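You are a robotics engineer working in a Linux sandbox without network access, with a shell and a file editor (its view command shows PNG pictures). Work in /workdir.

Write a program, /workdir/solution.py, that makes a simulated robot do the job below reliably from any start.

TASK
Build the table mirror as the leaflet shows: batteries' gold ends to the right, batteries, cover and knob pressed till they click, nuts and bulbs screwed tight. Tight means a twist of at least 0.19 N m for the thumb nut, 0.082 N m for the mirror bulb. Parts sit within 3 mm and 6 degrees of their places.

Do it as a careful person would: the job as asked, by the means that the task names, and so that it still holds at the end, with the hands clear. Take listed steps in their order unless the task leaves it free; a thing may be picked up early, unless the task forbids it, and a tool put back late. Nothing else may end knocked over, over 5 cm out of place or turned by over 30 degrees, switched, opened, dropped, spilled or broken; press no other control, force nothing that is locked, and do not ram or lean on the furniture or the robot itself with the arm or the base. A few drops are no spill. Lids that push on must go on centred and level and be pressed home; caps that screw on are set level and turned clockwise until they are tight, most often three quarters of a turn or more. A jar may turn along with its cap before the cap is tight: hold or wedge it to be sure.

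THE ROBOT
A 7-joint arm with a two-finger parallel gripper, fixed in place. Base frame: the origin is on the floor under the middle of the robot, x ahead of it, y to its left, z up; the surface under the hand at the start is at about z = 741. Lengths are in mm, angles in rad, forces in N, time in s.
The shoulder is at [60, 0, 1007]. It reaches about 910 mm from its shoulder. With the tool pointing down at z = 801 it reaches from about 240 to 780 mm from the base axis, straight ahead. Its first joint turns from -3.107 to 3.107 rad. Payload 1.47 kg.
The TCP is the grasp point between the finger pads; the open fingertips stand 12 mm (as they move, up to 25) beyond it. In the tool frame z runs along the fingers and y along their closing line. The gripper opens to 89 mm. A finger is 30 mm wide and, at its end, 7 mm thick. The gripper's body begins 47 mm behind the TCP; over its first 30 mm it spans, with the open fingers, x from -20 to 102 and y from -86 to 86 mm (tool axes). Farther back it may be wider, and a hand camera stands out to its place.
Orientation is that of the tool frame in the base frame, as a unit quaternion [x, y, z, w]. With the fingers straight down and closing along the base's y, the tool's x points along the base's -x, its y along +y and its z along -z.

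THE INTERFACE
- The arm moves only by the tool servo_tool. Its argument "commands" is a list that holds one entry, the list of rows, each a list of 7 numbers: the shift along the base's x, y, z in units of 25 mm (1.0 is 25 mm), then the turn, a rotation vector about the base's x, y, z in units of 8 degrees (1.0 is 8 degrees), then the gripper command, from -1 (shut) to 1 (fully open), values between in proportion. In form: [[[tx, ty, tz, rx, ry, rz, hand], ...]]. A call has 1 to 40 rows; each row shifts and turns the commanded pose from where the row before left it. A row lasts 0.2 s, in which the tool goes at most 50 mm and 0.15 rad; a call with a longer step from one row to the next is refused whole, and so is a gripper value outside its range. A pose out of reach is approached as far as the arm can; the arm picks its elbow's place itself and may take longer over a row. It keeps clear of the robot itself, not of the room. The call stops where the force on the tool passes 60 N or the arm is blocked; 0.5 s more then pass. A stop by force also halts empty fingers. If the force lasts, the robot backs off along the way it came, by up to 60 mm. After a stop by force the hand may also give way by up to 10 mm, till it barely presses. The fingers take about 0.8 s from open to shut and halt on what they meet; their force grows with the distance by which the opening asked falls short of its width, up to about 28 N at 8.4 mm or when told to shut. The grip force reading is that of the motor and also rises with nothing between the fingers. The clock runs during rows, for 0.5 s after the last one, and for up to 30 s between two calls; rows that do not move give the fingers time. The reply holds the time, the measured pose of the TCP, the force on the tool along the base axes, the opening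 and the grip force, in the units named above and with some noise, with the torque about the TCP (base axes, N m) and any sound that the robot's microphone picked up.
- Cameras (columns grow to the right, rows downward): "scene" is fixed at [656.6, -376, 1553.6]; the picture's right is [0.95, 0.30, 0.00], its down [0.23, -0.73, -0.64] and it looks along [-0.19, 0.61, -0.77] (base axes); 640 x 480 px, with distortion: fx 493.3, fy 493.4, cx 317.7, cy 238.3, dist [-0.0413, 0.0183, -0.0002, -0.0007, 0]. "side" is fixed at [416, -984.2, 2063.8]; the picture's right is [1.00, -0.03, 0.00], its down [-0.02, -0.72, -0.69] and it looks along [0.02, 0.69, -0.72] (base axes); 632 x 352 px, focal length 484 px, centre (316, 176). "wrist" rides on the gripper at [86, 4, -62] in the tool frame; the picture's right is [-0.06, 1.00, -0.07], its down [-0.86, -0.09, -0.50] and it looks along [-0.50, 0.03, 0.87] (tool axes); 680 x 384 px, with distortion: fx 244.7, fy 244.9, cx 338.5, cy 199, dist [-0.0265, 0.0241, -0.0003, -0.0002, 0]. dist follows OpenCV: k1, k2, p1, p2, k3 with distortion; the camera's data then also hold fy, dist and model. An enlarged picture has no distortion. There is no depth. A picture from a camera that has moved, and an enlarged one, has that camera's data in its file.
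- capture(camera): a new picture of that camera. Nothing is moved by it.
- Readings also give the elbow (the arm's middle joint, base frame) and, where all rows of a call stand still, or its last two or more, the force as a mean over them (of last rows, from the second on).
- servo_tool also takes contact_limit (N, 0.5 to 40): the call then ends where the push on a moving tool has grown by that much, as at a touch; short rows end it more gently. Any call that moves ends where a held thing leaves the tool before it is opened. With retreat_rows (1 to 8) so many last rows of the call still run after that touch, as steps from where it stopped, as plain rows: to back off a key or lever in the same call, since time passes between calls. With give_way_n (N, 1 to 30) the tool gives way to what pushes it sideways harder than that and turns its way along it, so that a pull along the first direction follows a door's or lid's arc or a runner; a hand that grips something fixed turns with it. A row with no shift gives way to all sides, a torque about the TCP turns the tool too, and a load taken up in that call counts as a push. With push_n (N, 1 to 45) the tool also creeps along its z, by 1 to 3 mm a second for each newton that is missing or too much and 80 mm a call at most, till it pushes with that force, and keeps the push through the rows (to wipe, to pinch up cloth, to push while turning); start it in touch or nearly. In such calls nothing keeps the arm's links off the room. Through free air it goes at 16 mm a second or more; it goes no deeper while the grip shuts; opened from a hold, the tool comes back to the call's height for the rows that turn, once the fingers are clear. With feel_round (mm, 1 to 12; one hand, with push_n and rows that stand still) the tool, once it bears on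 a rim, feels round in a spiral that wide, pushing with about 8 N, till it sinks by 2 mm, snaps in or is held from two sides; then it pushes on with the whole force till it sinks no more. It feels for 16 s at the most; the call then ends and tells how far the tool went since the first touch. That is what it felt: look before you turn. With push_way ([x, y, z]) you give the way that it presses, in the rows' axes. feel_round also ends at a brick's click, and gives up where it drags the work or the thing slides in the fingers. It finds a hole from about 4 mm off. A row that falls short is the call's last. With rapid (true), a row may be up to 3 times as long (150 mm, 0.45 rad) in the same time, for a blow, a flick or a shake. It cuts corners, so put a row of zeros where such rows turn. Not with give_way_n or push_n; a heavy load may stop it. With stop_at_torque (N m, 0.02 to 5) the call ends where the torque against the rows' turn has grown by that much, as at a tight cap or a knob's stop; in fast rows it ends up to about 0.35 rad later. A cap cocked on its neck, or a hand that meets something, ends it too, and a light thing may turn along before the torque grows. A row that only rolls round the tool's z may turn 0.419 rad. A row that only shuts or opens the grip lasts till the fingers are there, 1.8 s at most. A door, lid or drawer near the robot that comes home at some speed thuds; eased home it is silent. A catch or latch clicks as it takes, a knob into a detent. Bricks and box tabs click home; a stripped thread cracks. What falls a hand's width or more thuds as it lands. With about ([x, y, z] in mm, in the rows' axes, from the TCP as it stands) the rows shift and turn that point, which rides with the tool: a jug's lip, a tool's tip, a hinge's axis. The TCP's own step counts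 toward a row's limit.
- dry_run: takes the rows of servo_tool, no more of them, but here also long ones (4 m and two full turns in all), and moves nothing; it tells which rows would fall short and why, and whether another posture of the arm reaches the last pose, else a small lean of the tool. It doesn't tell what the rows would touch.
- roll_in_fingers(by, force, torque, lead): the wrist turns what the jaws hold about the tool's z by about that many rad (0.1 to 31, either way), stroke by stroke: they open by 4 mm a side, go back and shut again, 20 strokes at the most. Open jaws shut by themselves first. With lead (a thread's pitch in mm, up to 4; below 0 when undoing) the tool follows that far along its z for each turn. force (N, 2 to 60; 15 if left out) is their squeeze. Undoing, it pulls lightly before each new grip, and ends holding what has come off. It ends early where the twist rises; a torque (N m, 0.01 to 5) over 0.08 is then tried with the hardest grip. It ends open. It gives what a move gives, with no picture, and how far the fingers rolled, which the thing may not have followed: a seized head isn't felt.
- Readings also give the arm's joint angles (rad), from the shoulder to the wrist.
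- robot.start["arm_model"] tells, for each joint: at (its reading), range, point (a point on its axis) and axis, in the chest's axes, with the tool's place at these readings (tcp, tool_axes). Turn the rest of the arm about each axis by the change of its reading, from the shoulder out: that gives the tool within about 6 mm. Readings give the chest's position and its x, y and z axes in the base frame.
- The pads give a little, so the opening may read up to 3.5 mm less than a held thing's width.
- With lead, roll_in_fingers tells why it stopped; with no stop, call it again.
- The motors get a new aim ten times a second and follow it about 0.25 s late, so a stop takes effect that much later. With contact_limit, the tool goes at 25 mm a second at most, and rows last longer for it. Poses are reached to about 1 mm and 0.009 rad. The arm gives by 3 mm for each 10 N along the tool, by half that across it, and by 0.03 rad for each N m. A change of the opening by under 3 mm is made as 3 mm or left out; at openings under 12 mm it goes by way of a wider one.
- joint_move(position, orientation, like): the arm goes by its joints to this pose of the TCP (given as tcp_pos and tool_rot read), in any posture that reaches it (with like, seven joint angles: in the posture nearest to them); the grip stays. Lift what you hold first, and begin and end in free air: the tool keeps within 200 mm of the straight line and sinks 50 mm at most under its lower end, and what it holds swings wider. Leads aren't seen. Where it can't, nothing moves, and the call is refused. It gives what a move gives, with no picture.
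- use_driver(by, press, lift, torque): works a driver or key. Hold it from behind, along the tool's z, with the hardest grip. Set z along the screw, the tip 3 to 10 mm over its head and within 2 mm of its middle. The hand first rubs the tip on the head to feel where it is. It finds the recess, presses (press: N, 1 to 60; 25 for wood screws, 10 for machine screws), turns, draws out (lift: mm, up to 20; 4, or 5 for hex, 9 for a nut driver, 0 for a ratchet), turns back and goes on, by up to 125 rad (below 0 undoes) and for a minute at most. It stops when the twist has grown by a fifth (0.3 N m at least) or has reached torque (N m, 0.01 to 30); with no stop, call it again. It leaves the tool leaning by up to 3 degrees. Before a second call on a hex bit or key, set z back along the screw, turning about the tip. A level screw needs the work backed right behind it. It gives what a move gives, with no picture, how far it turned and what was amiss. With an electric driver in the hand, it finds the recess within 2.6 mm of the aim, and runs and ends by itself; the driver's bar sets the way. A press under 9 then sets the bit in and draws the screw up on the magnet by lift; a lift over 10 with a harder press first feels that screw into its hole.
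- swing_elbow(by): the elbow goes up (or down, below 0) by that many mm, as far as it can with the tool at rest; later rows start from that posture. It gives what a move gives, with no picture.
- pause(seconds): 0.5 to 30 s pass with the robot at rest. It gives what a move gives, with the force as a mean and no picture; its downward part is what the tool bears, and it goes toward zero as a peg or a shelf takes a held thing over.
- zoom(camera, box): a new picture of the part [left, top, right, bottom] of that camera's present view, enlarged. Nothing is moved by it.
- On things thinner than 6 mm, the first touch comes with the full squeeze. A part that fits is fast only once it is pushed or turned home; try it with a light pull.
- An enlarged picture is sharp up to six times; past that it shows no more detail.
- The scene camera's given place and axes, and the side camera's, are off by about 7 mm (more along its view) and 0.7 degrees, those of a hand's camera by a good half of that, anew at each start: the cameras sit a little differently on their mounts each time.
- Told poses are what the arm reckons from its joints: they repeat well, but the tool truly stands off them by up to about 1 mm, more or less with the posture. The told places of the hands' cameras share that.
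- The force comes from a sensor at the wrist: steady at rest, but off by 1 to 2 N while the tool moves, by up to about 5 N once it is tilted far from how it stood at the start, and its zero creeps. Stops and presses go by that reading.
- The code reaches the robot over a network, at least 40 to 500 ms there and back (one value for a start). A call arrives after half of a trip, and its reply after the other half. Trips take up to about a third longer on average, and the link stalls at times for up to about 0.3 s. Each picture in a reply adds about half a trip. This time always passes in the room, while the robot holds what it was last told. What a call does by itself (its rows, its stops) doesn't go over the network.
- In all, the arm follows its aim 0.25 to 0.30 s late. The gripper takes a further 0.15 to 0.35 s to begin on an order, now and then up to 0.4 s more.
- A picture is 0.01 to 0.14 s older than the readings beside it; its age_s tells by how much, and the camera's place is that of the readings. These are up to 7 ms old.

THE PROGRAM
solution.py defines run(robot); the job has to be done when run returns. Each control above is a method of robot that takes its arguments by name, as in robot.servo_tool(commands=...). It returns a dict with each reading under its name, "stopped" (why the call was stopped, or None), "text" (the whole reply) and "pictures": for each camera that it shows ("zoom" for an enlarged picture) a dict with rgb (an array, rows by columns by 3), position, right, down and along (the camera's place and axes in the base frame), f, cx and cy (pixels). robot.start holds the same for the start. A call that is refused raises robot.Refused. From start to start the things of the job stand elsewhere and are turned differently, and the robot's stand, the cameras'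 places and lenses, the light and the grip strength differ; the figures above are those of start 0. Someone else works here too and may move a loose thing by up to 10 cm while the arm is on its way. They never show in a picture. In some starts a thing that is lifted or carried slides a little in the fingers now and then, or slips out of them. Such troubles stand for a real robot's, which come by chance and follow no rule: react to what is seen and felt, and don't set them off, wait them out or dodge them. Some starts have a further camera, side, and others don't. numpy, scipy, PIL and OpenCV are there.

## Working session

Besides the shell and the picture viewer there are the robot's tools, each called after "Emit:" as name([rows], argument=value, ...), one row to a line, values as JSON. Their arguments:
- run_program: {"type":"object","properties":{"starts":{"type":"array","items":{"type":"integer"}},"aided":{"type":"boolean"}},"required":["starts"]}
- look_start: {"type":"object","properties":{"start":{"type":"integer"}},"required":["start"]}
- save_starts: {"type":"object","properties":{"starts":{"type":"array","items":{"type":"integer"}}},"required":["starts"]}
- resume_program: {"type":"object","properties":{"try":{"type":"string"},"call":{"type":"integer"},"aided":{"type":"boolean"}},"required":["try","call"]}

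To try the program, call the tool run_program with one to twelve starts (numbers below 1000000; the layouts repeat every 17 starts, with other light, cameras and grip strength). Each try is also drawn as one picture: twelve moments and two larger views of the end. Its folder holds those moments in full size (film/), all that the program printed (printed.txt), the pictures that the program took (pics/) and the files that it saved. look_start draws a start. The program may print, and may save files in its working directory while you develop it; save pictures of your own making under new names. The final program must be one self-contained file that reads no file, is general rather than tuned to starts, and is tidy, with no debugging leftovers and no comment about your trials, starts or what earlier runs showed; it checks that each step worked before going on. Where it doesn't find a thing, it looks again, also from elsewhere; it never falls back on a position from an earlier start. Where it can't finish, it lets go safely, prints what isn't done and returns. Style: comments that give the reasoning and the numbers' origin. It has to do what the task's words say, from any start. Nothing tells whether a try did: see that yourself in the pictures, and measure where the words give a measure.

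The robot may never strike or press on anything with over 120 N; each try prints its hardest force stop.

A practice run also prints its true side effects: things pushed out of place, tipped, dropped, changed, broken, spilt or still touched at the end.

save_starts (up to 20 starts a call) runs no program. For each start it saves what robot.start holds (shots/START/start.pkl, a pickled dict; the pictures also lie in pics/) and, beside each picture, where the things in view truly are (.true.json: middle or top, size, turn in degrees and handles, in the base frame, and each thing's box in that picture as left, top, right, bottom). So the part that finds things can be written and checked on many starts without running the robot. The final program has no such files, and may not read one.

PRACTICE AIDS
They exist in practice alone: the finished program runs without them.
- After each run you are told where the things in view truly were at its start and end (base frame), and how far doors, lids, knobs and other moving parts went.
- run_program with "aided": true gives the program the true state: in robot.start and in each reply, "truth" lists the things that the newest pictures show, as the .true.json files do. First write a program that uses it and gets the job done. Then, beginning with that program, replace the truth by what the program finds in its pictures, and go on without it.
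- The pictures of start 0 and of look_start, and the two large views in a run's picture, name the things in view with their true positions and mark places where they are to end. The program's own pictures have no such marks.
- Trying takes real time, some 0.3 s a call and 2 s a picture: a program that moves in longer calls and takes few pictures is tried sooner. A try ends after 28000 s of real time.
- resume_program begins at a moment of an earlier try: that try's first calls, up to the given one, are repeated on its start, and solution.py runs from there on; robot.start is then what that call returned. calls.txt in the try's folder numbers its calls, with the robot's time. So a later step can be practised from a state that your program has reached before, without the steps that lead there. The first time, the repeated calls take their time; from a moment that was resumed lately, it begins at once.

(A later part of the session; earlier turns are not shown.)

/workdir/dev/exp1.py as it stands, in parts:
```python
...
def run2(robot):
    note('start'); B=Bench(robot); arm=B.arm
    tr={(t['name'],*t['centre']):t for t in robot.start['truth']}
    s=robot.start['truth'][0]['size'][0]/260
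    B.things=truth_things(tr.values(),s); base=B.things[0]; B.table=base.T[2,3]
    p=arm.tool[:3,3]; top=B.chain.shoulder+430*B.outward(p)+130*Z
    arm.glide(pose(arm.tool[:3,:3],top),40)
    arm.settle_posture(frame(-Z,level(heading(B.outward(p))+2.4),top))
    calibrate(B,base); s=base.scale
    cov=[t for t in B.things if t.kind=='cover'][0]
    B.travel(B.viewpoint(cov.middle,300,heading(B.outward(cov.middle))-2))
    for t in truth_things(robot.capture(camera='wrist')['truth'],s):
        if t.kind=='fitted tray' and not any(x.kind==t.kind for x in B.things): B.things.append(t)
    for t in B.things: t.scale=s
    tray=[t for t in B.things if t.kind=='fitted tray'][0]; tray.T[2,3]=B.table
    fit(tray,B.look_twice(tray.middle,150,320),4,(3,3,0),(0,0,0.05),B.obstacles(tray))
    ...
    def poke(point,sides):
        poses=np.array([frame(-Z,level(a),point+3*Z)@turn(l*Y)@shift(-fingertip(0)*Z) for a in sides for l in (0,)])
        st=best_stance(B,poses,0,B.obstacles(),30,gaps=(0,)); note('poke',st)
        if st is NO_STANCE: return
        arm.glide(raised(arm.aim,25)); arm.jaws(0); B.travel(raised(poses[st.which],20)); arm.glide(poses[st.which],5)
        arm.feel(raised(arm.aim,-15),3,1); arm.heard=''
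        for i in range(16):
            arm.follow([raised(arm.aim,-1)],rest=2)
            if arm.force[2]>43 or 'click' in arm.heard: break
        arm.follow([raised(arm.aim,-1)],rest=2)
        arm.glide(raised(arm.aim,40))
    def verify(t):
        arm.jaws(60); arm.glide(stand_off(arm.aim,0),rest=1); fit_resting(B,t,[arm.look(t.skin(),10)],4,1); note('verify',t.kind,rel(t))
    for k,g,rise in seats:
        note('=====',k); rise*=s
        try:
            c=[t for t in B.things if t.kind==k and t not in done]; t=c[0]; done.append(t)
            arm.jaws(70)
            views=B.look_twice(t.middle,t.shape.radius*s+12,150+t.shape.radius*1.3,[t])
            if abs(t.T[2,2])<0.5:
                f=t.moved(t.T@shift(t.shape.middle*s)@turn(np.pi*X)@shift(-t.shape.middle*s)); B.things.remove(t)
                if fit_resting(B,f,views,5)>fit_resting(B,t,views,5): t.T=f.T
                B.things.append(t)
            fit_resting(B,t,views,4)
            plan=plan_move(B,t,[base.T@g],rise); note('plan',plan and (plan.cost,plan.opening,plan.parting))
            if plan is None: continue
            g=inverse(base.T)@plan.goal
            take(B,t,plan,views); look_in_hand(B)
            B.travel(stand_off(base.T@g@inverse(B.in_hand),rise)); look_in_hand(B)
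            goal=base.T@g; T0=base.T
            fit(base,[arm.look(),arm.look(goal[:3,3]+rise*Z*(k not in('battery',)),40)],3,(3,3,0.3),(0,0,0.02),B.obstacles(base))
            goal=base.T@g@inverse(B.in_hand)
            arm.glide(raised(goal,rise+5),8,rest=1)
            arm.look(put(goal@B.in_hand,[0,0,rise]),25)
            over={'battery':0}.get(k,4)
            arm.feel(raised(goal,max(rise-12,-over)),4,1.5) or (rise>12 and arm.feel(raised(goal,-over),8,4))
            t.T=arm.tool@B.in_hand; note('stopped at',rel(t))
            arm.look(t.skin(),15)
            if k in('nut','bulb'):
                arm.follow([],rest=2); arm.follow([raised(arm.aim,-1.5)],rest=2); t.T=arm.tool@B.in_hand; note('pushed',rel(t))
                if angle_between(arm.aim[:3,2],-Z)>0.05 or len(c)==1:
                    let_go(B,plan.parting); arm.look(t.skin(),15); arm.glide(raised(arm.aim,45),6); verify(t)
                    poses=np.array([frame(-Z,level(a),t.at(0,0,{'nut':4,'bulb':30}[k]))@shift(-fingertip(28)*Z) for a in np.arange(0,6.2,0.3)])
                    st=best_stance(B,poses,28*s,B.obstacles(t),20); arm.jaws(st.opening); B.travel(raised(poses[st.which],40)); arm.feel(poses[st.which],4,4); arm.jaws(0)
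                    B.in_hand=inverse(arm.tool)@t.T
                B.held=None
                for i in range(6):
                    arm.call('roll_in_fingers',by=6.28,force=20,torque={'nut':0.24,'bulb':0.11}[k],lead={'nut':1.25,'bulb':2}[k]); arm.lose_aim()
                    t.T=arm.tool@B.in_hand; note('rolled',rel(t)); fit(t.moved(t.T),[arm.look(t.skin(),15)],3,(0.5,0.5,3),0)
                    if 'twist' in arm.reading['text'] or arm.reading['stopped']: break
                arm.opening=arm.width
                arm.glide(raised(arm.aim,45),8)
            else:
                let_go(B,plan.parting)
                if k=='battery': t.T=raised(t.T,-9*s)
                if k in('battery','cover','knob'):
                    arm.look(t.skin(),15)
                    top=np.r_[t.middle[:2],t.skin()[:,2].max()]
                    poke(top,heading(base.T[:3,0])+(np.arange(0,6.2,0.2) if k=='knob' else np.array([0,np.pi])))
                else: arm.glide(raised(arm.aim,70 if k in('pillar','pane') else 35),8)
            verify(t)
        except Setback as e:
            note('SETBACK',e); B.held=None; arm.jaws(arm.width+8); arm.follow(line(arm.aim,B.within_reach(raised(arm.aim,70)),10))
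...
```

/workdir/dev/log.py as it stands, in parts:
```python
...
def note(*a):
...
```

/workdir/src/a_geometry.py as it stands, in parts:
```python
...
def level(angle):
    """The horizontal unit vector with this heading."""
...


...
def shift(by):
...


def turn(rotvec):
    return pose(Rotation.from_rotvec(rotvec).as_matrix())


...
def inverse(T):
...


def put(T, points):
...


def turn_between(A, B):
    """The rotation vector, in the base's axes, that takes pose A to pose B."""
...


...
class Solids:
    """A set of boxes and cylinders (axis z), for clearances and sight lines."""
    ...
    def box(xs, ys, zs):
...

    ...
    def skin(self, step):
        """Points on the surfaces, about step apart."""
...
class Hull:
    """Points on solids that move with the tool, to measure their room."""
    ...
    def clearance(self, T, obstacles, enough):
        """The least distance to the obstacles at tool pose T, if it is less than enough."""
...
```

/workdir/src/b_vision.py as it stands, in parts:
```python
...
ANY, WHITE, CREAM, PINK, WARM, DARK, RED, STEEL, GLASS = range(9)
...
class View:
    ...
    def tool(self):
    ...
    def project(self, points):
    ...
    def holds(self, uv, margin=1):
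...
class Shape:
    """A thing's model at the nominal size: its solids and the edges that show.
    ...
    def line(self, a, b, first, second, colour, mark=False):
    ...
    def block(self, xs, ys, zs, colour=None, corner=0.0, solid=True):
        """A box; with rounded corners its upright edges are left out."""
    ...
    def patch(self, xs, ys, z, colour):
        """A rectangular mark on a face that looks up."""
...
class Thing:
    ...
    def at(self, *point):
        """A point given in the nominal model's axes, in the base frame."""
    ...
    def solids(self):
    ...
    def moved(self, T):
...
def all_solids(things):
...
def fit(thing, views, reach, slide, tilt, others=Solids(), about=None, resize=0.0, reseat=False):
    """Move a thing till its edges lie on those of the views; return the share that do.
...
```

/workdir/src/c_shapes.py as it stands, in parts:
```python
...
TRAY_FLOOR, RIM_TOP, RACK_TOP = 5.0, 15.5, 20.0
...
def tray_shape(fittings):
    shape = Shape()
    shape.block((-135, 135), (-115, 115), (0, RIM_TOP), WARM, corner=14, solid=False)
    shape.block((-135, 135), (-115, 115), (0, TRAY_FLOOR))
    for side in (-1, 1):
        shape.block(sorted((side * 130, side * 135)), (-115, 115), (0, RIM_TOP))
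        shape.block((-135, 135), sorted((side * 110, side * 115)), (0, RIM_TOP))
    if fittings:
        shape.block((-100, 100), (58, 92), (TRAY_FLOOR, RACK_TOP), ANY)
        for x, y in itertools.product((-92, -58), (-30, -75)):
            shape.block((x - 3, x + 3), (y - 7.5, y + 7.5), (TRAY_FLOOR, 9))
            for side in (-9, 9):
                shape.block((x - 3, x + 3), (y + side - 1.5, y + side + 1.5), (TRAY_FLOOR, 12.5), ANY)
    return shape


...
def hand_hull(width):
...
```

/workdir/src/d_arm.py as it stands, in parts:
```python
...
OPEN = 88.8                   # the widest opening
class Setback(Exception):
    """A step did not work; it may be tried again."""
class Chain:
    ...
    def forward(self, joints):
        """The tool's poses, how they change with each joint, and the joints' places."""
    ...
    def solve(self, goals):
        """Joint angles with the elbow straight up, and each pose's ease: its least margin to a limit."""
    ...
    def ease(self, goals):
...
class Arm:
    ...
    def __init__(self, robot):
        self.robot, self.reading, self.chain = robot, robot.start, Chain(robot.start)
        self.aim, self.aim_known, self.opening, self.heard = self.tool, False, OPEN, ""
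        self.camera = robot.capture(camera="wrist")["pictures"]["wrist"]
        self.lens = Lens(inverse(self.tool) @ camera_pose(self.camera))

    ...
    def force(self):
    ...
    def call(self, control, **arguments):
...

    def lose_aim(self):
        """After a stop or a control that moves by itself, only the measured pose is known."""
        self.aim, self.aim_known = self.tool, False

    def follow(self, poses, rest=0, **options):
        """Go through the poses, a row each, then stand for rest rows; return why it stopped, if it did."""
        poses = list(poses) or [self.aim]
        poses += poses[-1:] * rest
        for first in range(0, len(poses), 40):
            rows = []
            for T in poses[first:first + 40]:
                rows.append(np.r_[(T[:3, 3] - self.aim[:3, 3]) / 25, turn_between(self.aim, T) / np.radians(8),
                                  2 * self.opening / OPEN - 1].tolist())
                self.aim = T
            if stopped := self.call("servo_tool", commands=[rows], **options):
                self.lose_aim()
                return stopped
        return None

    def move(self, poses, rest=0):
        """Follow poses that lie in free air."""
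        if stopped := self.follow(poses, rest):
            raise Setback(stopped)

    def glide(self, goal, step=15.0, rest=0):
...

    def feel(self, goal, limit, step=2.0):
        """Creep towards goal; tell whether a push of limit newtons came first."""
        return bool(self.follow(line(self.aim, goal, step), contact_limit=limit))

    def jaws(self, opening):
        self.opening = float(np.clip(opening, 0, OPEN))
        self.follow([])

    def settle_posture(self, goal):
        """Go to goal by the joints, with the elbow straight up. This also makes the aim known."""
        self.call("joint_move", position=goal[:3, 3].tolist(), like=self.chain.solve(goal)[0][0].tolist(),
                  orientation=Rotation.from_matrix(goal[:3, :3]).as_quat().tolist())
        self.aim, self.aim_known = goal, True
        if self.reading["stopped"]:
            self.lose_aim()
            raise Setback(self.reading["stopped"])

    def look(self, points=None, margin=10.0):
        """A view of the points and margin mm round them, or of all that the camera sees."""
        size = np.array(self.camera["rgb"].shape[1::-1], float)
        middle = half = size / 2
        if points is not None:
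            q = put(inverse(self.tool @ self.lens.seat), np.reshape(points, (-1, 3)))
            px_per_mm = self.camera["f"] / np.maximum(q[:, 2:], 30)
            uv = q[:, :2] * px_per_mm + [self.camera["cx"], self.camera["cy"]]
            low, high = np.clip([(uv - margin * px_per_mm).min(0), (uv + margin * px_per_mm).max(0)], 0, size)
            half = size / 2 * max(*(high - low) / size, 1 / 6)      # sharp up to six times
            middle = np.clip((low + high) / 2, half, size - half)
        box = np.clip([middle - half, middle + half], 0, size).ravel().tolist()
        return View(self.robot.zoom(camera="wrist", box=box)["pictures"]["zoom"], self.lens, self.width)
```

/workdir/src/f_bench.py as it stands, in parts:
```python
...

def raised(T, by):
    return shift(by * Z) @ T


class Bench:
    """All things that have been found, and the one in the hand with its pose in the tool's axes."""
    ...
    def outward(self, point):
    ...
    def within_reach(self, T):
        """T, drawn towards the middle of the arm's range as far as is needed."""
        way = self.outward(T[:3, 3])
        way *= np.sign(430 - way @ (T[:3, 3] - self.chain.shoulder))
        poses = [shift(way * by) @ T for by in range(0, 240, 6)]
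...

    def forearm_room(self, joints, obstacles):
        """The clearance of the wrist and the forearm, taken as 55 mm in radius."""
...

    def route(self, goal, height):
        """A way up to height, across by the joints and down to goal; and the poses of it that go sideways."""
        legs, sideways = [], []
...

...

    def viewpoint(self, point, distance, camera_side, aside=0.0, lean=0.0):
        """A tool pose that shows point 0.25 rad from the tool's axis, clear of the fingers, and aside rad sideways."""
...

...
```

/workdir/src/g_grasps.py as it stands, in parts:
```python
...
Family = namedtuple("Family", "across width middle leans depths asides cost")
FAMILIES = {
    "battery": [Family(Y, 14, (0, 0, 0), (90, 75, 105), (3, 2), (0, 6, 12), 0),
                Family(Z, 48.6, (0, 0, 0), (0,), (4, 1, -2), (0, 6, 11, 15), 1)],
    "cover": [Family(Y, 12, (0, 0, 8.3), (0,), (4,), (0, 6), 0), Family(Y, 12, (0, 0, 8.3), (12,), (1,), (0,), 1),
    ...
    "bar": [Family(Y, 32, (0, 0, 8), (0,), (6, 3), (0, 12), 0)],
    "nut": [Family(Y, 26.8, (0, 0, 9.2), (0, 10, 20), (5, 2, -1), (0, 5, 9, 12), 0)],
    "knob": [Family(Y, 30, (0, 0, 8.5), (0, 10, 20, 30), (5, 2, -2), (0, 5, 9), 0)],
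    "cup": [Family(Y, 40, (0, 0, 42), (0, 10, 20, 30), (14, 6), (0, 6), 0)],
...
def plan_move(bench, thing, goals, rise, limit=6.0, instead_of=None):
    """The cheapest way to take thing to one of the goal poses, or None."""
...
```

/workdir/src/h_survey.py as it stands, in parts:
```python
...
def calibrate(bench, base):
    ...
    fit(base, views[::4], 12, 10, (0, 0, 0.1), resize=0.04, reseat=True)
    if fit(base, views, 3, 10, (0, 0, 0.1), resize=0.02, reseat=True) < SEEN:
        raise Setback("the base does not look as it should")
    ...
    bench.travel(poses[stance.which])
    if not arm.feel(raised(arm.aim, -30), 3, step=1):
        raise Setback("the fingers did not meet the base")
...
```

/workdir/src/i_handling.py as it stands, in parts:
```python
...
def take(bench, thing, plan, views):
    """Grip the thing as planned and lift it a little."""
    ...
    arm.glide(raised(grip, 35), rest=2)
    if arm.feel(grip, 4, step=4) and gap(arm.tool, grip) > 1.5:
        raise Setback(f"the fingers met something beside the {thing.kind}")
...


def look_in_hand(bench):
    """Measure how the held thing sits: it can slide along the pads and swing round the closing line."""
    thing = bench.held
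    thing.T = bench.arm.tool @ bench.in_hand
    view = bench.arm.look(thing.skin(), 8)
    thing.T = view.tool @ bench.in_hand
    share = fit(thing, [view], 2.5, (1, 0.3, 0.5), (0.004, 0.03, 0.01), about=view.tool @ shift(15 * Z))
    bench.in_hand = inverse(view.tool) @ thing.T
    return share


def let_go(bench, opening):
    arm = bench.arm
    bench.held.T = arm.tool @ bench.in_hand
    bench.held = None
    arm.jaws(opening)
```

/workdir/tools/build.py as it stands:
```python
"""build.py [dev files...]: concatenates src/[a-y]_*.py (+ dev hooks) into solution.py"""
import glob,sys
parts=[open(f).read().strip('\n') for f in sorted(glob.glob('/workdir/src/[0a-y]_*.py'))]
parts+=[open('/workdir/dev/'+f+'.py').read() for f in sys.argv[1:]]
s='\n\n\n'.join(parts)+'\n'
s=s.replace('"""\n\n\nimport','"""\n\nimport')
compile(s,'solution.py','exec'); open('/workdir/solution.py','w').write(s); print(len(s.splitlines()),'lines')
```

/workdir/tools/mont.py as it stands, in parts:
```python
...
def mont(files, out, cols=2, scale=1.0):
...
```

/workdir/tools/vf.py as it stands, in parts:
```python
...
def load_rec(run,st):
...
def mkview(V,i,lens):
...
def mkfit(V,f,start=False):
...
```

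```bash
cd /workdir && cat > tmp/t6.py <<'EOF'
import re,sys
for st in sys.argv[2:]:
    sec='';out=[]
    for l in open(f'runs/{sys.argv[1]}_start{st}/log.txt'):
        if l.startswith('====='):
            if len(out)>4: print(st,sec,' '.join(out))
            sec=l.split()[1]; out=[]
        m=re.search(r"servo 3  \[.*?, .*?, (.*?)\] err.*?F \[(.*?)\].* w 0.0",l)
        if m: out.append('%s:%.0f%s'%(m[1][1:],float(m[2].split()[2]),'*' if 'snap' in l else ''))
    if len(out)>4: print(st,sec,' '.join(out))
EOF
python3 tmp/t6.py 007 3 10 11; python3 tools/lg.py 007 10 'cup|battery' -a | cut -c1-150 | tail -42; grep "fit [01] " runs/007_start1?/log.txt | cut -c1-170
```

```text
3 battery 93.0:2 92.9:5 92.8:8 92.7:11 92.7:13 92.7:15 92.7:18 92.9:20 92.9:22 92.9:25 92.9:27 92.9:30 92.9:32 92.9:34 92.9:37 92.9:39 92.8:42 15.8:-0
3 cover 14.5:2 13.2:2 13.2:2 13.2:5 13.2:7 13.2:10 13.2:12 13.2:15 13.2:17 13.1:20 13.1:22 13.1:25 13.1:27 13.1:30 13.1:32 13.1:34 13.1:36 37.2:-0
10 cover 99.6:2 99.6:5 99.5:7 99.5:9 99.5:11 99.5:13 99.4:15 99.4:17 99.4:20 99.3:22 99.3:24 99.3:26 99.3:28 99.2:31 99.1:32 99.0:34 98.9:34 22.3:-0
10 knob 02.3:2 02.2:4 02.1:6 01.3:7* 01.3:8 01.2:11 01.2:13 01.2:15 01.2:17 01.2:20 01.2:22 01.2:24 01.1:26 01.1:28 01.1:30 01.1:32 01.1:35 24.6:-0
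11 battery 05.5:2 05.3:5 05.3:5 05.2:7 05.1:9 05.1:10 01.2:7* 00.7:7 00.6:9 00.6:9 00.6:11 00.6:13 00.6:15 00.6:17 00.5:19 00.5:21 00.4:23 28.3:0
11 cover 21.6:3 21.6:5 21.6:6 21.6:8 21.5:11 21.5:12 21.5:14 21.5:16 21.5:18 21.4:20 21.5:22 21.5:24 21.5:26 21.4:28 21.4:30 21.3:32 21.1:34 44.3:0
plan (1.06, 25.64, 19.64)
 . 74.0 servo 1 [413.1 -338.1 846.1] err [0 0 0.3] F [-0.3 -0.1 0] w 49.9 0.0
 . 78.6 servo 20 [334.6 -276.2 812.6] err [-0.6 -0.1 0.2] F [-0.2 0.2 0.4] w 49.9 0.0
 fit 9 battery v30+1 r 2.5 share 0.95 at [337.5 -299.9 744.8] moved [-0.2 0.8 -0.4] turn [-4.3 -0.4 -0.6]
 fit 10 battery v28+3 r 1.5 share 0.94 at [337.6 -300.5 745.1] moved [-0.1 0.2 -0.1] turn [-2 -0.2 -0.5]
 . 80.1 servo 4 [336.9 -295.4 802.9] err [-0.2 -0.4 -0.3] F [-0.1 -0.1 0] w 26.0 0.0
 . 82.5 servo 9 {cl: 4} [336.5 -295.2 768.2] err [-0.6 -0.2 0] F [0 0 0.2] w 26.0 0.1
 . 83.7 servo 1 [336.5 -295.1 768.1] err [-0.6 -0.1 -0.1] F [0 0.1 0.1] w 20.5 27.6
 . 85.5 servo 6 [336.7 -295.2 792.5] err [-0.4 -0.2 -0.7] F [-0.6 0 -3.8] w 20.5 27.9
SETBACK the fingers did not get the battery
 . 86.7 servo 1 [336.9 -295.2 793] err [-0.2 -0.2 -0.2] F [-0.3 0.2 -1.4] w 28.8 0.0
 . 88.7 servo 7 [336.9 -294.9 862.9] err [-0.2 0.1 -0.3] F [-0.3 0 0] w 28.8 0.0
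===== cup
 . 419.6 servo 1 [537.3 -458.5 905.7] err [-0.7 0.4 -0.2] F [-1.6 0.7 0.3] w 70.4 0.0
 . 423.9 servo 18 [462.2 -472.8 870.8] err [-0.1 0.3 -1] F [-0.3 0.3 -0.2] w 70.4 0.1
 . 428.0 servo 17 [334.6 -399.6 871.6] err [-0.4 0 -0.2] F [0 0.4 -0.1] w 70.4 0.1
 fit 48 cup v86+2 r 4 share 1.00 at [374.2 -474.2 762.1] moved [-0.8 -0.2 -0.1] turn [0 0 4.3]
plan (0.24, 50.97, 44.97)
 . 429.7 servo 1 [334.9 -399.7 871.6] err [-0.1 -0.1 -0.2] F [-0.1 0.3 -0.2] w 51.5 0.1
 . 432.5 servo 11 [383.8 -457 829.5] err [-0.3 -0.2 -0.3] F [-0.3 0.2 0] w 51.3 0.1
 fit 49 cup v88+1 r 2.5 share 1.00 at [373.7 -474.1 762.2] moved [-0.5 0.1 0.1] turn [0 0 2.4]
 fit 50 cup v86+3 r 1.5 share 0.99 at [374.1 -474.2 762.1] moved [-0.1 0 0] turn [0 0 -2.8]
 . 434.1 servo 4 [373.8 -474.4 820.5] err [-0.3 -0.2 -0.2] F [-0.2 0.2 -0.2] w 51.5 0.0
 . 436.4 servo 9 {cl: 4} [373.4 -474 785.4] err [-0.8 0.2 -0.3] F [-0.2 0.3 0] w 51.5 0.2
 . 437.8 servo 1 [373.4 -473.9 785.4] err [-0.8 0.3 -0.3] F [-0.1 0.4 0] w 38.0 28.6
 . 439.6 servo 6 [373.8 -473.7 810.3] err [-0.3 0.5 -0.4] F [-0.1 0.5 -0.7] w 38.0 28.2
 fit 51 cup v89+1 r 2.5 share 1.00 at [374 -473.7 787.2] moved [0.3 -0.1 0.3] turn [0.2 -0.2 0]
 . 448.9 servo 40 [510 -248.6 1139.8] err [-0.7 -0.2 -0.7] F [-0.3 0.2 -0.7] w 38.0 27.9
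 . 457.5 servo 40 [508.4 7 856.6] err [-0.3 0.6 -0.5] F [0 0.1 -0.7] w 37.5 27.8
 . 458.5 servo 2 [508.2 6.6 831.1] err [-0.5 0.2 -1] F [-0.2 0.2 -0.8] w 37.5 27.5
 . 459.9 joint [508.7 6.4 832.2] err [0 0 0.1] F [-0.4 0.2 -1.2] w 37.5 27.4
 fit 52 cup v90+1 r 2.5 share 0.51 at [507.6 6.9 808.6] moved [-1.3 0.6 -0.8] turn [0.6 1.4 0]
 fit 53 base v91+2 r 3 share 0.65 at [500.2 -73 824.3] moved [-0.5 0.3 0.7] turn [0 0 0]
 . 461.6 servo 4 [490.2 14.3 824.4] err [-0.3 0.2 -0.3] F [0 0 -0.8] w 37.5 28.3
 . 463.0 servo 12 {cl: 4} [490.1 14.3 824] err [-0.4 0.2 16.1] F [-0.4 0.5 -0.2] w 37.5 28.3 stopped in row 3: touch
stopped at [-85.1 -30.5 43.4]
 . 464.2 servo 1 [490.1 14.3 824] err [0 0 0] F [-0.1 0.3 -0.3] w 44.9 0.1
 . 465.8 servo 5 [490.1 14.5 858.8] err [0 0.2 -0.2] F [-0.1 0.1 -0.2] w 44.9 0.1
 . 467.0 servo 1 [490.1 14.4 858.8] err [0 0.1 -0.2] F [-0.1 0.2 -0.2] w 60.0 0.0
 . 468.2 servo 3 [508.8 6.6 873.5] err [0.2 0 0.5] F [-0.2 0.2 -0.1] w 60.0 0.1
 fit 54 cup v95+1 r 4 share 0.56 at [486.8 15.3 800.8] moved [-2.6 0.9 0.7] turn [0 0 4.2]
verify cup [-85.5 -33.3 44.2]
runs/007_start10/log.txt:  fit 0 base v0+6 r 12 share 0.87 at [500.79 -73.3  824.8 ] moved [ 0.79 -0.3   0.14] turn [0.   0.   0.58] s 0.9742
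runs/007_start10/log.txt:  fit 1 base v0+24 r 3 share 0.88 at [500.8  -73.25 815.29] moved [ 0.02  0.05 -9.5 ] turn [ 0.    0.   -0.24] s 0.9743
runs/007_start11/log.txt:  fit 0 base v0+6 r 12 share 0.85 at [494.42 229.09 842.24] moved [ 0.42 -0.91 -5.12] turn [ 0.    0.   -0.28] s 1.0121
runs/007_start11/log.txt:  fit 1 base v0+24 r 3 share 0.85 at [494.43 229.16 836.53] moved [ 0.01  0.07 -5.7 ] turn [0.   0.   0.15] s 1.0114
```

```bash
cd /workdir && cat > tmp/t7.py <<'EOF'
exec(open('/workdir/tools/vf.py').read())
ims=[]
for st in (10,11,3):
    V,F,_=load_rec('007',st); t,_,o=mkfit(V,F[2]); lens=_[0].lens
    for i in (28,29,30):
        v=mkview(V,i,lens); im=np.clip(v.rgb,0,255).astype(np.uint8)[:,:,::-1].copy()
        for a,b,*_ in t.shape.lines[20:]:
            if a[2]==b[2]>6:
                p=np.round(v.project([t.at(*a),t.at(*b)])*4).astype(int); cv2.line(im,tuple(p[0]),tuple(p[1]),(255,0,0),1,cv2.LINE_AA,2)
        ims.append(im)
mont(ims[:3]+ims[6:],'tmp/a.png',2,1.2)
EOF
python3 tmp/t7.py
```

```text
(no output)
```

View /workdir/tmp/a.png

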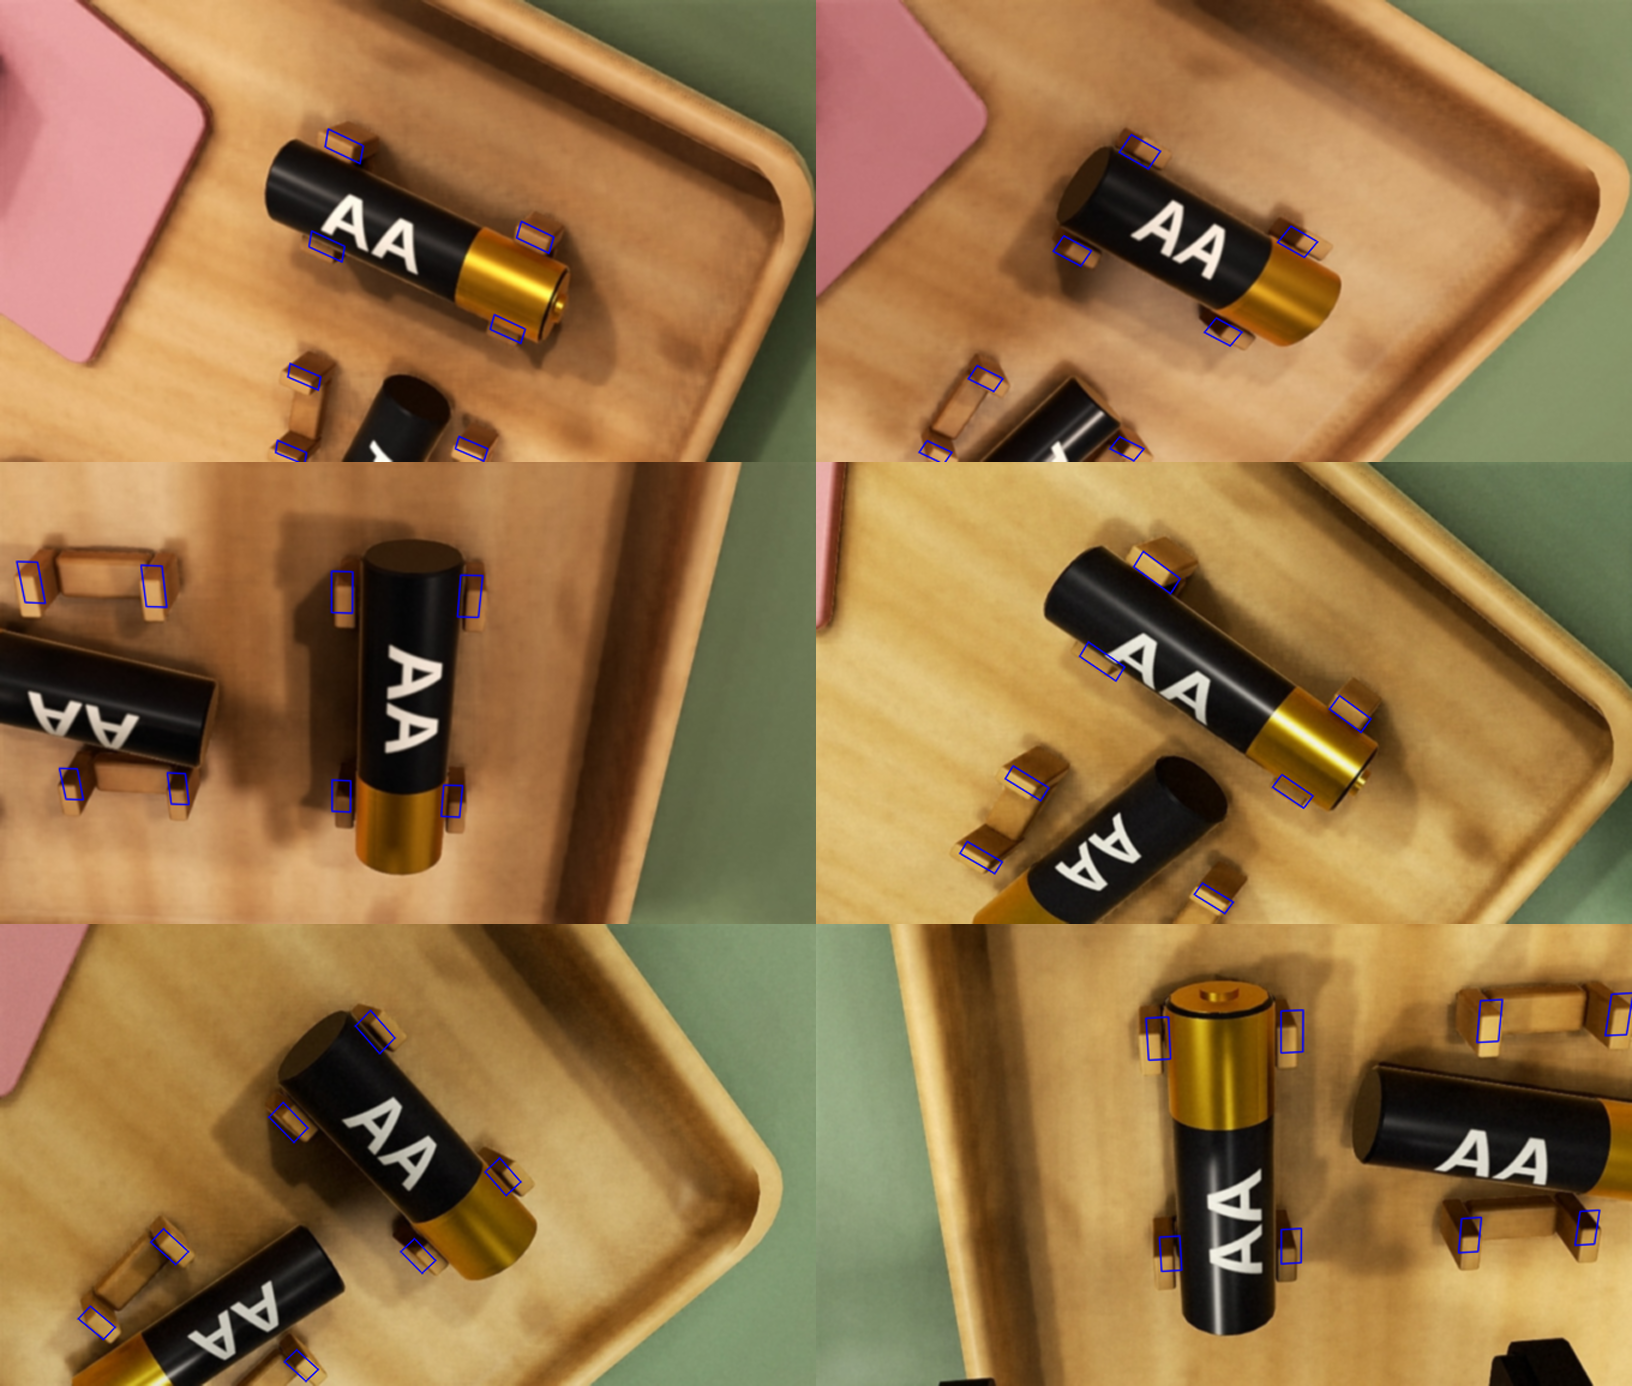

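```bash
cd /workdir && cat > tmp/t7.py <<'EOF'
exec(open('/workdir/tools/vf.py').read())
for st in (10,11,3):
    V,F,_=load_rec('007',st); t,_,o=mkfit(V,F[2]); lens=_[0].lens
    vs=[mkview(V,i,lens) for i in range(26,31)]
    bats=[mkfit(V,F[k])[0] for k in (5,8)]
    for hw in (1.0,1.3):
        sp=Shape(); sp.solids=Solids.box((0,1),(0,1),(0,1))
        for x,y,k in itertools.product((-92,-58),(-30,-75),(-8.9,8.9)): sp.patch((x-2.8,x+2.8),(y+k-hw,y+k+hw),16,ANY)
        c=t.moved(t.T); c.shape=sp
        sp.solids=Solids.box((-76,-75),(-50,-49),(0,1))
        print(st,hw,round(fit(c,vs,2,2,0,all_solids(bats)),2),(inverse(t.T)@c.T)[:3,3]/t.scale)
for st,n in ((3,19),(10,52)):
    V,F,_=load_rec('007',st); t,vs,o=mkfit(V,F[n],True); tool=vs[0].tool; R=[]
    for x,z in itertools.product((-6,-3,0,3,6),(-3,0,3,6,9)):
        c=t.moved(tool@shift([x,0,z])@inverse(tool)@t.T)
        sh=fit(c,vs,3,(3,0.2,3),(0.003,0.1,0.005),about=tool@shift(15*Z))
        R.append((round(sh,2),(c.middle-t.middle)@tool[:3,:3],np.degrees(turn_between(t.T,c.T))@tool[:3,:3]))
    for r in sorted(R,key=lambda r:-r[0])[:25:4]: print(st,t.kind,r)
EOF
python3 tmp/t7.py; for s in 3 10 11; do grep -E "fit [0-9]+ [a-z]+ v[0-9]+\+1 r 2.5" runs/007_start$s/log.txt | awk '{printf "%s:%s:%s ",$2,$3,$8}'; echo; done
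```

```text
10 1.0 0.94 [-0.37 -0.49  0.91]
10 1.3 1.0 [-0.36 -0.82  0.9 ]
11 1.0 0.88 [-0.08 -0.52  1.5 ]
11 1.3 1.0 [-0.1  -0.22  1.49]
3 1.0 0.93 [ 0.35 -1.21  0.78]
3 1.3 0.94 [-0.09 -0.98 -0.09]
3 cover (1.0, array([-0.06,  0.04,  6.14]), array([ 0.04, -0.32, -0.  ]))
3 cover (1.0, array([-0.06,  0.04,  6.14]), array([ 0.04, -0.32, -0.  ]))
3 cover (1.0, array([-0.05,  0.04,  6.13]), array([ 0.04, -0.32, -0.  ]))
3 cover (1.0, array([-0.05,  0.04,  6.13]), array([ 0.04, -0.33, -0.  ]))
3 cover (0.93, array([-1.08,  0.01,  6.16]), array([-0.02,  0.6 , -0.07]))
3 cover (0.54, array([-4.34,  0.01,  6.18]), array([-0.  ,  0.3 , -0.04]))
3 cover (0.49, array([-6.87, -0.01,  6.17]), array([ 0.  ,  0.24, -0.03]))
10 cup (1.0, array([ 0.19, -0.04,  7.36]), array([-0.03,  0.19,  0.  ]))
10 cup (1.0, array([ 0.21, -0.03,  7.33]), array([-0.04,  0.19, -0.  ]))
10 cup (0.85, array([1.96, 0.02, 4.49]), array([-0.04, -1.2 ,  0.  ]))
10 cup (0.75, array([0.82, 0.01, 5.19]), array([-0.03,  1.52,  0.  ]))
10 cup (0.58, array([0.89, 0.  , 2.36]), array([ 0.01,  0.67, -0.  ]))
10 cup (0.48, array([-1.  , -0.08, -7.05]), array([0.12, 3.73, 0.02]))
10 cup (0.41, array([-0.5 ,  0.03, -0.43]), array([ 0.05,  5.39, -0.  ]))
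9:battery:0.97 11:battery:0.89 12:battery:0.90 16:cover:0.98 18:cover:1.00 19:cover:0.62 23:pillar:0.95 25:pillar:0.99 26:pillar:0.99 30:pillar:0.95 32:pillar:0.99 33:pillar:0.96 37:pane:0.98 39:pane:0.97 40:pane:0.84 46:nut:1.00 48:nut:1.00 49:nut:0.48 
9:battery:0.95 12:cover:0.95 14:cover:1.00 15:cover:1.00 19:pillar:0.99 21:pillar:0.99 22:pillar:0.99 26:pillar:0.95 28:pillar:0.99 29:pillar:0.99 33:pane:0.99 35:pane:0.96 36:pane:0.52 42:nut:1.00 47:bulb:0.20 49:cup:1.00 51:cup:1.00 52:cup:0.51 56:knob:0.91 58:knob:0.95 59:knob:1.00 
9:battery:0.97 11:battery:0.89 12:battery:0.90 16:cover:0.93 18:cover:1.00 19:cover:1.00 23:pillar:0.99 25:pillar:0.99 26:pillar:0.99 30:pillar:0.98 32:pillar:0.99 33:pillar:0.99 37:pane:0.99 39:pane:0.94 40:pane:0.82 45:nut:1.00 47:nut:1.00 48:nut:0.44 
```

```bash
cd /workdir && python3 - <<'EOF'
p='src/c_shapes.py'; s=open(p).read()
s=s.replace('''                shape.block((x - 3, x + 3), (y + side - 1.5, y + side + 1.5), (TRAY_FLOOR, 12.5), ANY)''','''                shape.block((x - 3, x + 3), (y + side - 1.5, y + side + 1.5), (TRAY_FLOOR, 17.3))
                shape.patch((x - 2.8, x + 2.8), (y + side - 1.3, y + side + 1.3), 17.3, ANY)''')
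open(p,'w').write(s)
p='src/d_arm.py'; s=open(p).read()
a=s.index('    def feel('); b=s.index('    def jaws(')
s=s[:a]+'''    def feel_down(self, height, limit, step=2.0):
        """Creep straight down to that height; tell whether a push of limit newtons came first."""
        start = self.aim
        if not self.follow(line(start, raised(start, height - start[2, 3]), step), contact_limit=limit):
            return False
        self.aim = raised(start, self.tool[2, 3] - start[2, 3])     # such a stop leaves the aim on the line
        return True

'''+s[b:]
s=s.replace("def settle_posture(","def swing(")
open(p,'w').write(s)
p='src/a_geometry.py'; s=open(p).read()
s=s.replace('''def turn(rotvec):''','''def raised(T, by):
    return shift(by * Z) @ T


def turn(rotvec):''')
open(p,'w').write(s)
p='src/f_bench.py'; s=open(p).read()
s=s.replace('''def raised(T, by):
    return shift(by * Z) @ T


''','')
a=s.index('    def route('); b=s.index('    def viewpoint(')
s=s[:a]+'''    def climb(self, start, height):
        """Poses from start straight up to height, or inwards too where the reach ends."""
        poses = line(start, raised(start, height - start[2, 3]), 25) if height > start[2, 3] + 1 else []
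        return [start] + [self.within_reach(T) for T in poses]

    def travel(self, goal):
        """Go up, across by the joints and down to goal, as low as leaves 18 mm round the hand and what it holds."""
        arm, obstacles = self.arm, self.obstacles()
        hulls = [hand_hull(round(max(arm.width, arm.opening)))]
        if self.held:
            hulls.append(Hull(self.held.moved(self.in_hand).solids()))
        most, way = 0.0, None
        for height in min(arm.aim[2, 3], goal[2, 3]) + np.arange(0, 420, 25):
            up, down = self.climb(arm.aim, height), self.climb(goal, height)
            first, last = self.chain.solve([up[-1], down[-1]])[0]
            joints = np.linspace(first, last, int(np.abs(last - first) @ [40, 25, 0, 25, 15, 15, 8]) + 3)
            across = list(self.chain.forward(joints)[0])
            bent = [T for leg in (up, down) for T in leg if np.hypot(*(T - leg[0])[:2, 3]) > 1]
            room = self.forearm_room(joints, obstacles)
            for T, hull in itertools.product(across + bent, hulls):
                if (room := hull.clearance(T, obstacles, min(room, 18))) <= most:
                    break
            if room > most:
                most, way = room, (up[1:], across, down[::-1])
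            if room >= 18:
                break
        if way is None:
            raise Setback("there is no free way for the hand")
        up, across, down = way
        if up:
            arm.move(up)
        if not arm.swing(down[0]):
            arm.move(across[1:-1] + down[:1])
        if down[1:]:
            arm.move(down[1:], rest=1)

'''+s[b:]
s=s.replace('''        way = self.outward(T[:3, 3])
        way *=''','''        if self.chain.ease(T)[0] > 0:
            return T
        way = self.outward(T[:3, 3])
        way *=''')
open(p,'w').write(s)
p='src/d_arm.py'; s=open(p).read()
a=s.index('    def swing('); b=s.index('    def look(')
s=s[:a]+'''    def swing(self, goal):
        """Go to goal by the joints, which also puts the elbow straight up; tell whether the robot would."""
        try:
            stopped = self.call("joint_move", position=goal[:3, 3].tolist(), like=self.chain.solve(goal)[0][0].tolist(),
                                orientation=Rotation.from_matrix(goal[:3, :3]).as_quat().tolist())
        except Setback:
            return False
        self.aim = self.tool if stopped else goal
        if stopped:
            raise Setback(stopped)
        return True

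'''+s[b:]
a=s.index('    def lose_aim('); b=s.index('    def follow(')
s=s[:a]+s[b:]
s=s.replace("self.lose_aim()","self.aim = self.tool").replace("self.aim, self.aim_known, self.opening, self.heard = self.tool, False, OPEN","self.aim, self.opening, self.heard = self.tool, OPEN")
s=s.replace('''        """Follow poses that lie in free air."""
        if stopped := self.follow(poses, rest):''','''        """Follow poses that lie in free air, in rows of at most 45 mm and 0.14 rad."""
        rows = [T for A, B in zip([self.aim] + poses, poses) for T in line(A, B, 45, 0.14)]
        if stopped := self.follow(rows, rest):''')
open(p,'w').write(s)
p='src/h_survey.py'; s=open(p).read()
s=s.replace("fit(base, views, 3, 10, (0","fit(base, views, 3, (3, 3, 0), (0").replace("arm.feel(raised(arm.aim, -30), 3, step=1)","arm.feel_down(arm.aim[2, 3] - 30, 3, step=1)")
open(p,'w').write(s)
p='src/g_grasps.py'; s=open(p).read()
s=s.replace('''[Family(Y, 14, (0, 0, 0), (90, 75, 105), (3, 2), (0, 6, 12), 0),
                Family(Z, 48.6, (0, 0, 0), (0,), (4, 1, -2), (0, 6, 11, 15), 1)]''','''[Family(Y, 14, (0, 0, 0), (90, 80, 100), (5.5, 4, 2.5), (0, 6, 12), 0),
                Family(Z, 48.6, (0, 0, 0), (0,), (5, 2, 0, -2), (0, 6, 11, 15), 0.3)]''')
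s=s.replace("(0, 10, 20), (5, 2, -1), (0, 5, 9, 12)","(0, 10, 20), (7, 4, 1, -2), (0, 5, 9, 12)").replace("(0, 10, 20, 30), (5, 2, -2)","(0, 10, 20, 30), (6.5, 3, -1)")
open(p,'w').write(s)
p='src/i_handling.py'; s=open(p).read()
s=s.replace("arm.feel(grip, 4, step=4)","arm.feel_down(grip[2, 3], 4, step=4)")
a=s.index('def look_in_hand'); b=s.index('def let_go')
s=s[:a]+'''def look_in_hand(bench):
    """Measure how the held thing sits: it can slide along the pads and swing round the closing line."""
    thing, arm = bench.held, bench.arm
    thing.T = arm.tool @ bench.in_hand
    view = arm.look(thing.skin(), 10)
    about, best = view.tool @ shift(15 * Z), (-1.0, None)
    for x, z in itertools.product((0, 4, -4, 8, -8), (0, 3, 6, 9, 12, 16)):
        guess = thing.moved(view.tool @ shift([x, 0, z]) @ bench.in_hand)
        share = fit(guess, [view], 2.5, (1.5, 0.3, 2.5), (0.004, 0.03, 0.01), about=about)
        slid = np.linalg.norm(guess.middle - thing.middle)
        best = max(best, (share - 0.004 * slid, guess.T), key=lambda found: found[0])
        if best[0] > 0.94 or (z == 16 and best[0] > 0.75):
            break
    thing.T, bench.in_hand = best[1], inverse(view.tool) @ best[1]
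    return best[0]


def lower(bench, goal, rise, proud):
    """Lower the held thing to within proud mm of the tool pose goal. Where it meets a rim, try again close by.

    The fits have 0.3 to 0.6 mm of play, about as much as the arm's own scatter.
    """
    arm = bench.arm
    nearby = [0 * X] + [radius * level(2 * np.pi * 0.382 * k) for k, radius in enumerate(np.linspace(0.5, 2.2, 26))]
    arm.glide(raised(goal, rise + 5), step=8, rest=1)
    lowest, tries = rise + 5.0, iter(nearby)
    while True:
        depth = -3 if lowest < 25 or lowest < rise - 22 else lowest - 20
        touched = arm.feel_down(goal[2, 3] + depth, *((5, 1.5) if lowest - depth < 30 else (10, 4)))
        left = arm.tool[2, 3] - goal[2, 3]
        if left < proud:
            return
        if left < lowest - 2:
            lowest, tries = left, iter(nearby)
            goal = raised(arm.aim, goal[2, 3] - arm.aim[2, 3])
        if touched:
            if (offset := next(tries, None)) is None:
                raise Setback(f"the {bench.held.kind} does not go down into its place")
            arm.move([raised(arm.aim, 2), raised(shift(offset) @ goal, left + 2)])


'''+s[b:]
open(p,'w').write(s)
p='dev/exp1.py'; s=open(p).read()
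s=s.replace("arm.settle_posture(","arm.swing(")
s=s.replace('''        arm.feel(raised(arm.aim,-15),3,1); arm.heard=''
        for i in range(16):
            arm.follow([raised(arm.aim,-1)],rest=2)
            if arm.force[2]>43 or 'click' in arm.heard: break''','''        arm.feel_down(arm.aim[2,3]-20,3,1)
        for i in range(20):
            arm.follow([raised(arm.aim,-2)],rest=2)
            if arm.force[2]>49 or 'snap' in arm.heard: break''').replace("point+3*Z","point+8*Z").replace("note('=====',k);","note('=====',k); arm.heard='';")
a=s.index("            arm.glide(raised(goal,rise+5),8,rest=1)"); b=s.index("            t.T=arm.tool@B.in_hand; note('stopped at'")
s=s[:a]+'''            if k=='battery': arm.glide(raised(goal,15),8,rest=1); arm.feel_down(goal[2,3],4)
            else: lower(B,goal,rise,{'cover':4,'knob':4,'nut':14*s,'bulb':10*s}.get(k,2.5))
'''+s[b:]
s=s.replace("arm.feel(poses[st.which],4,4)","arm.feel_down(poses[st.which][2,3],4,4)")
s=s.replace('''            plan=plan_move(B,t,[base.T@g],rise); note(''','''            plan=plan_move(B,t,[base.T@g],rise); up=0
            while k=='battery' and plan is None and up<12: up+=3; plan=plan_move(B,t,[raised(base.T@g,up)],rise)
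            note(''').replace("t.T=raised(t.T,-9*s)","t.T=raised(t.T,-9*s-up)")
s=s.replace("take(B,t,plan,views); look_in_hand(B)","take(B,t,plan,views); ih=B.in_hand").replace("rise)); look_in_hand(B)","rise)); note('in hand',look_in_hand(B),put(B.in_hand,t.shape.middle*s)-put(ih,t.shape.middle*s),np.degrees(turn_between(ih,B.in_hand)))")
open(p,'w').write(s)
EOF
python3 tools/build.py log exp1
```

```text
1281 lines
```

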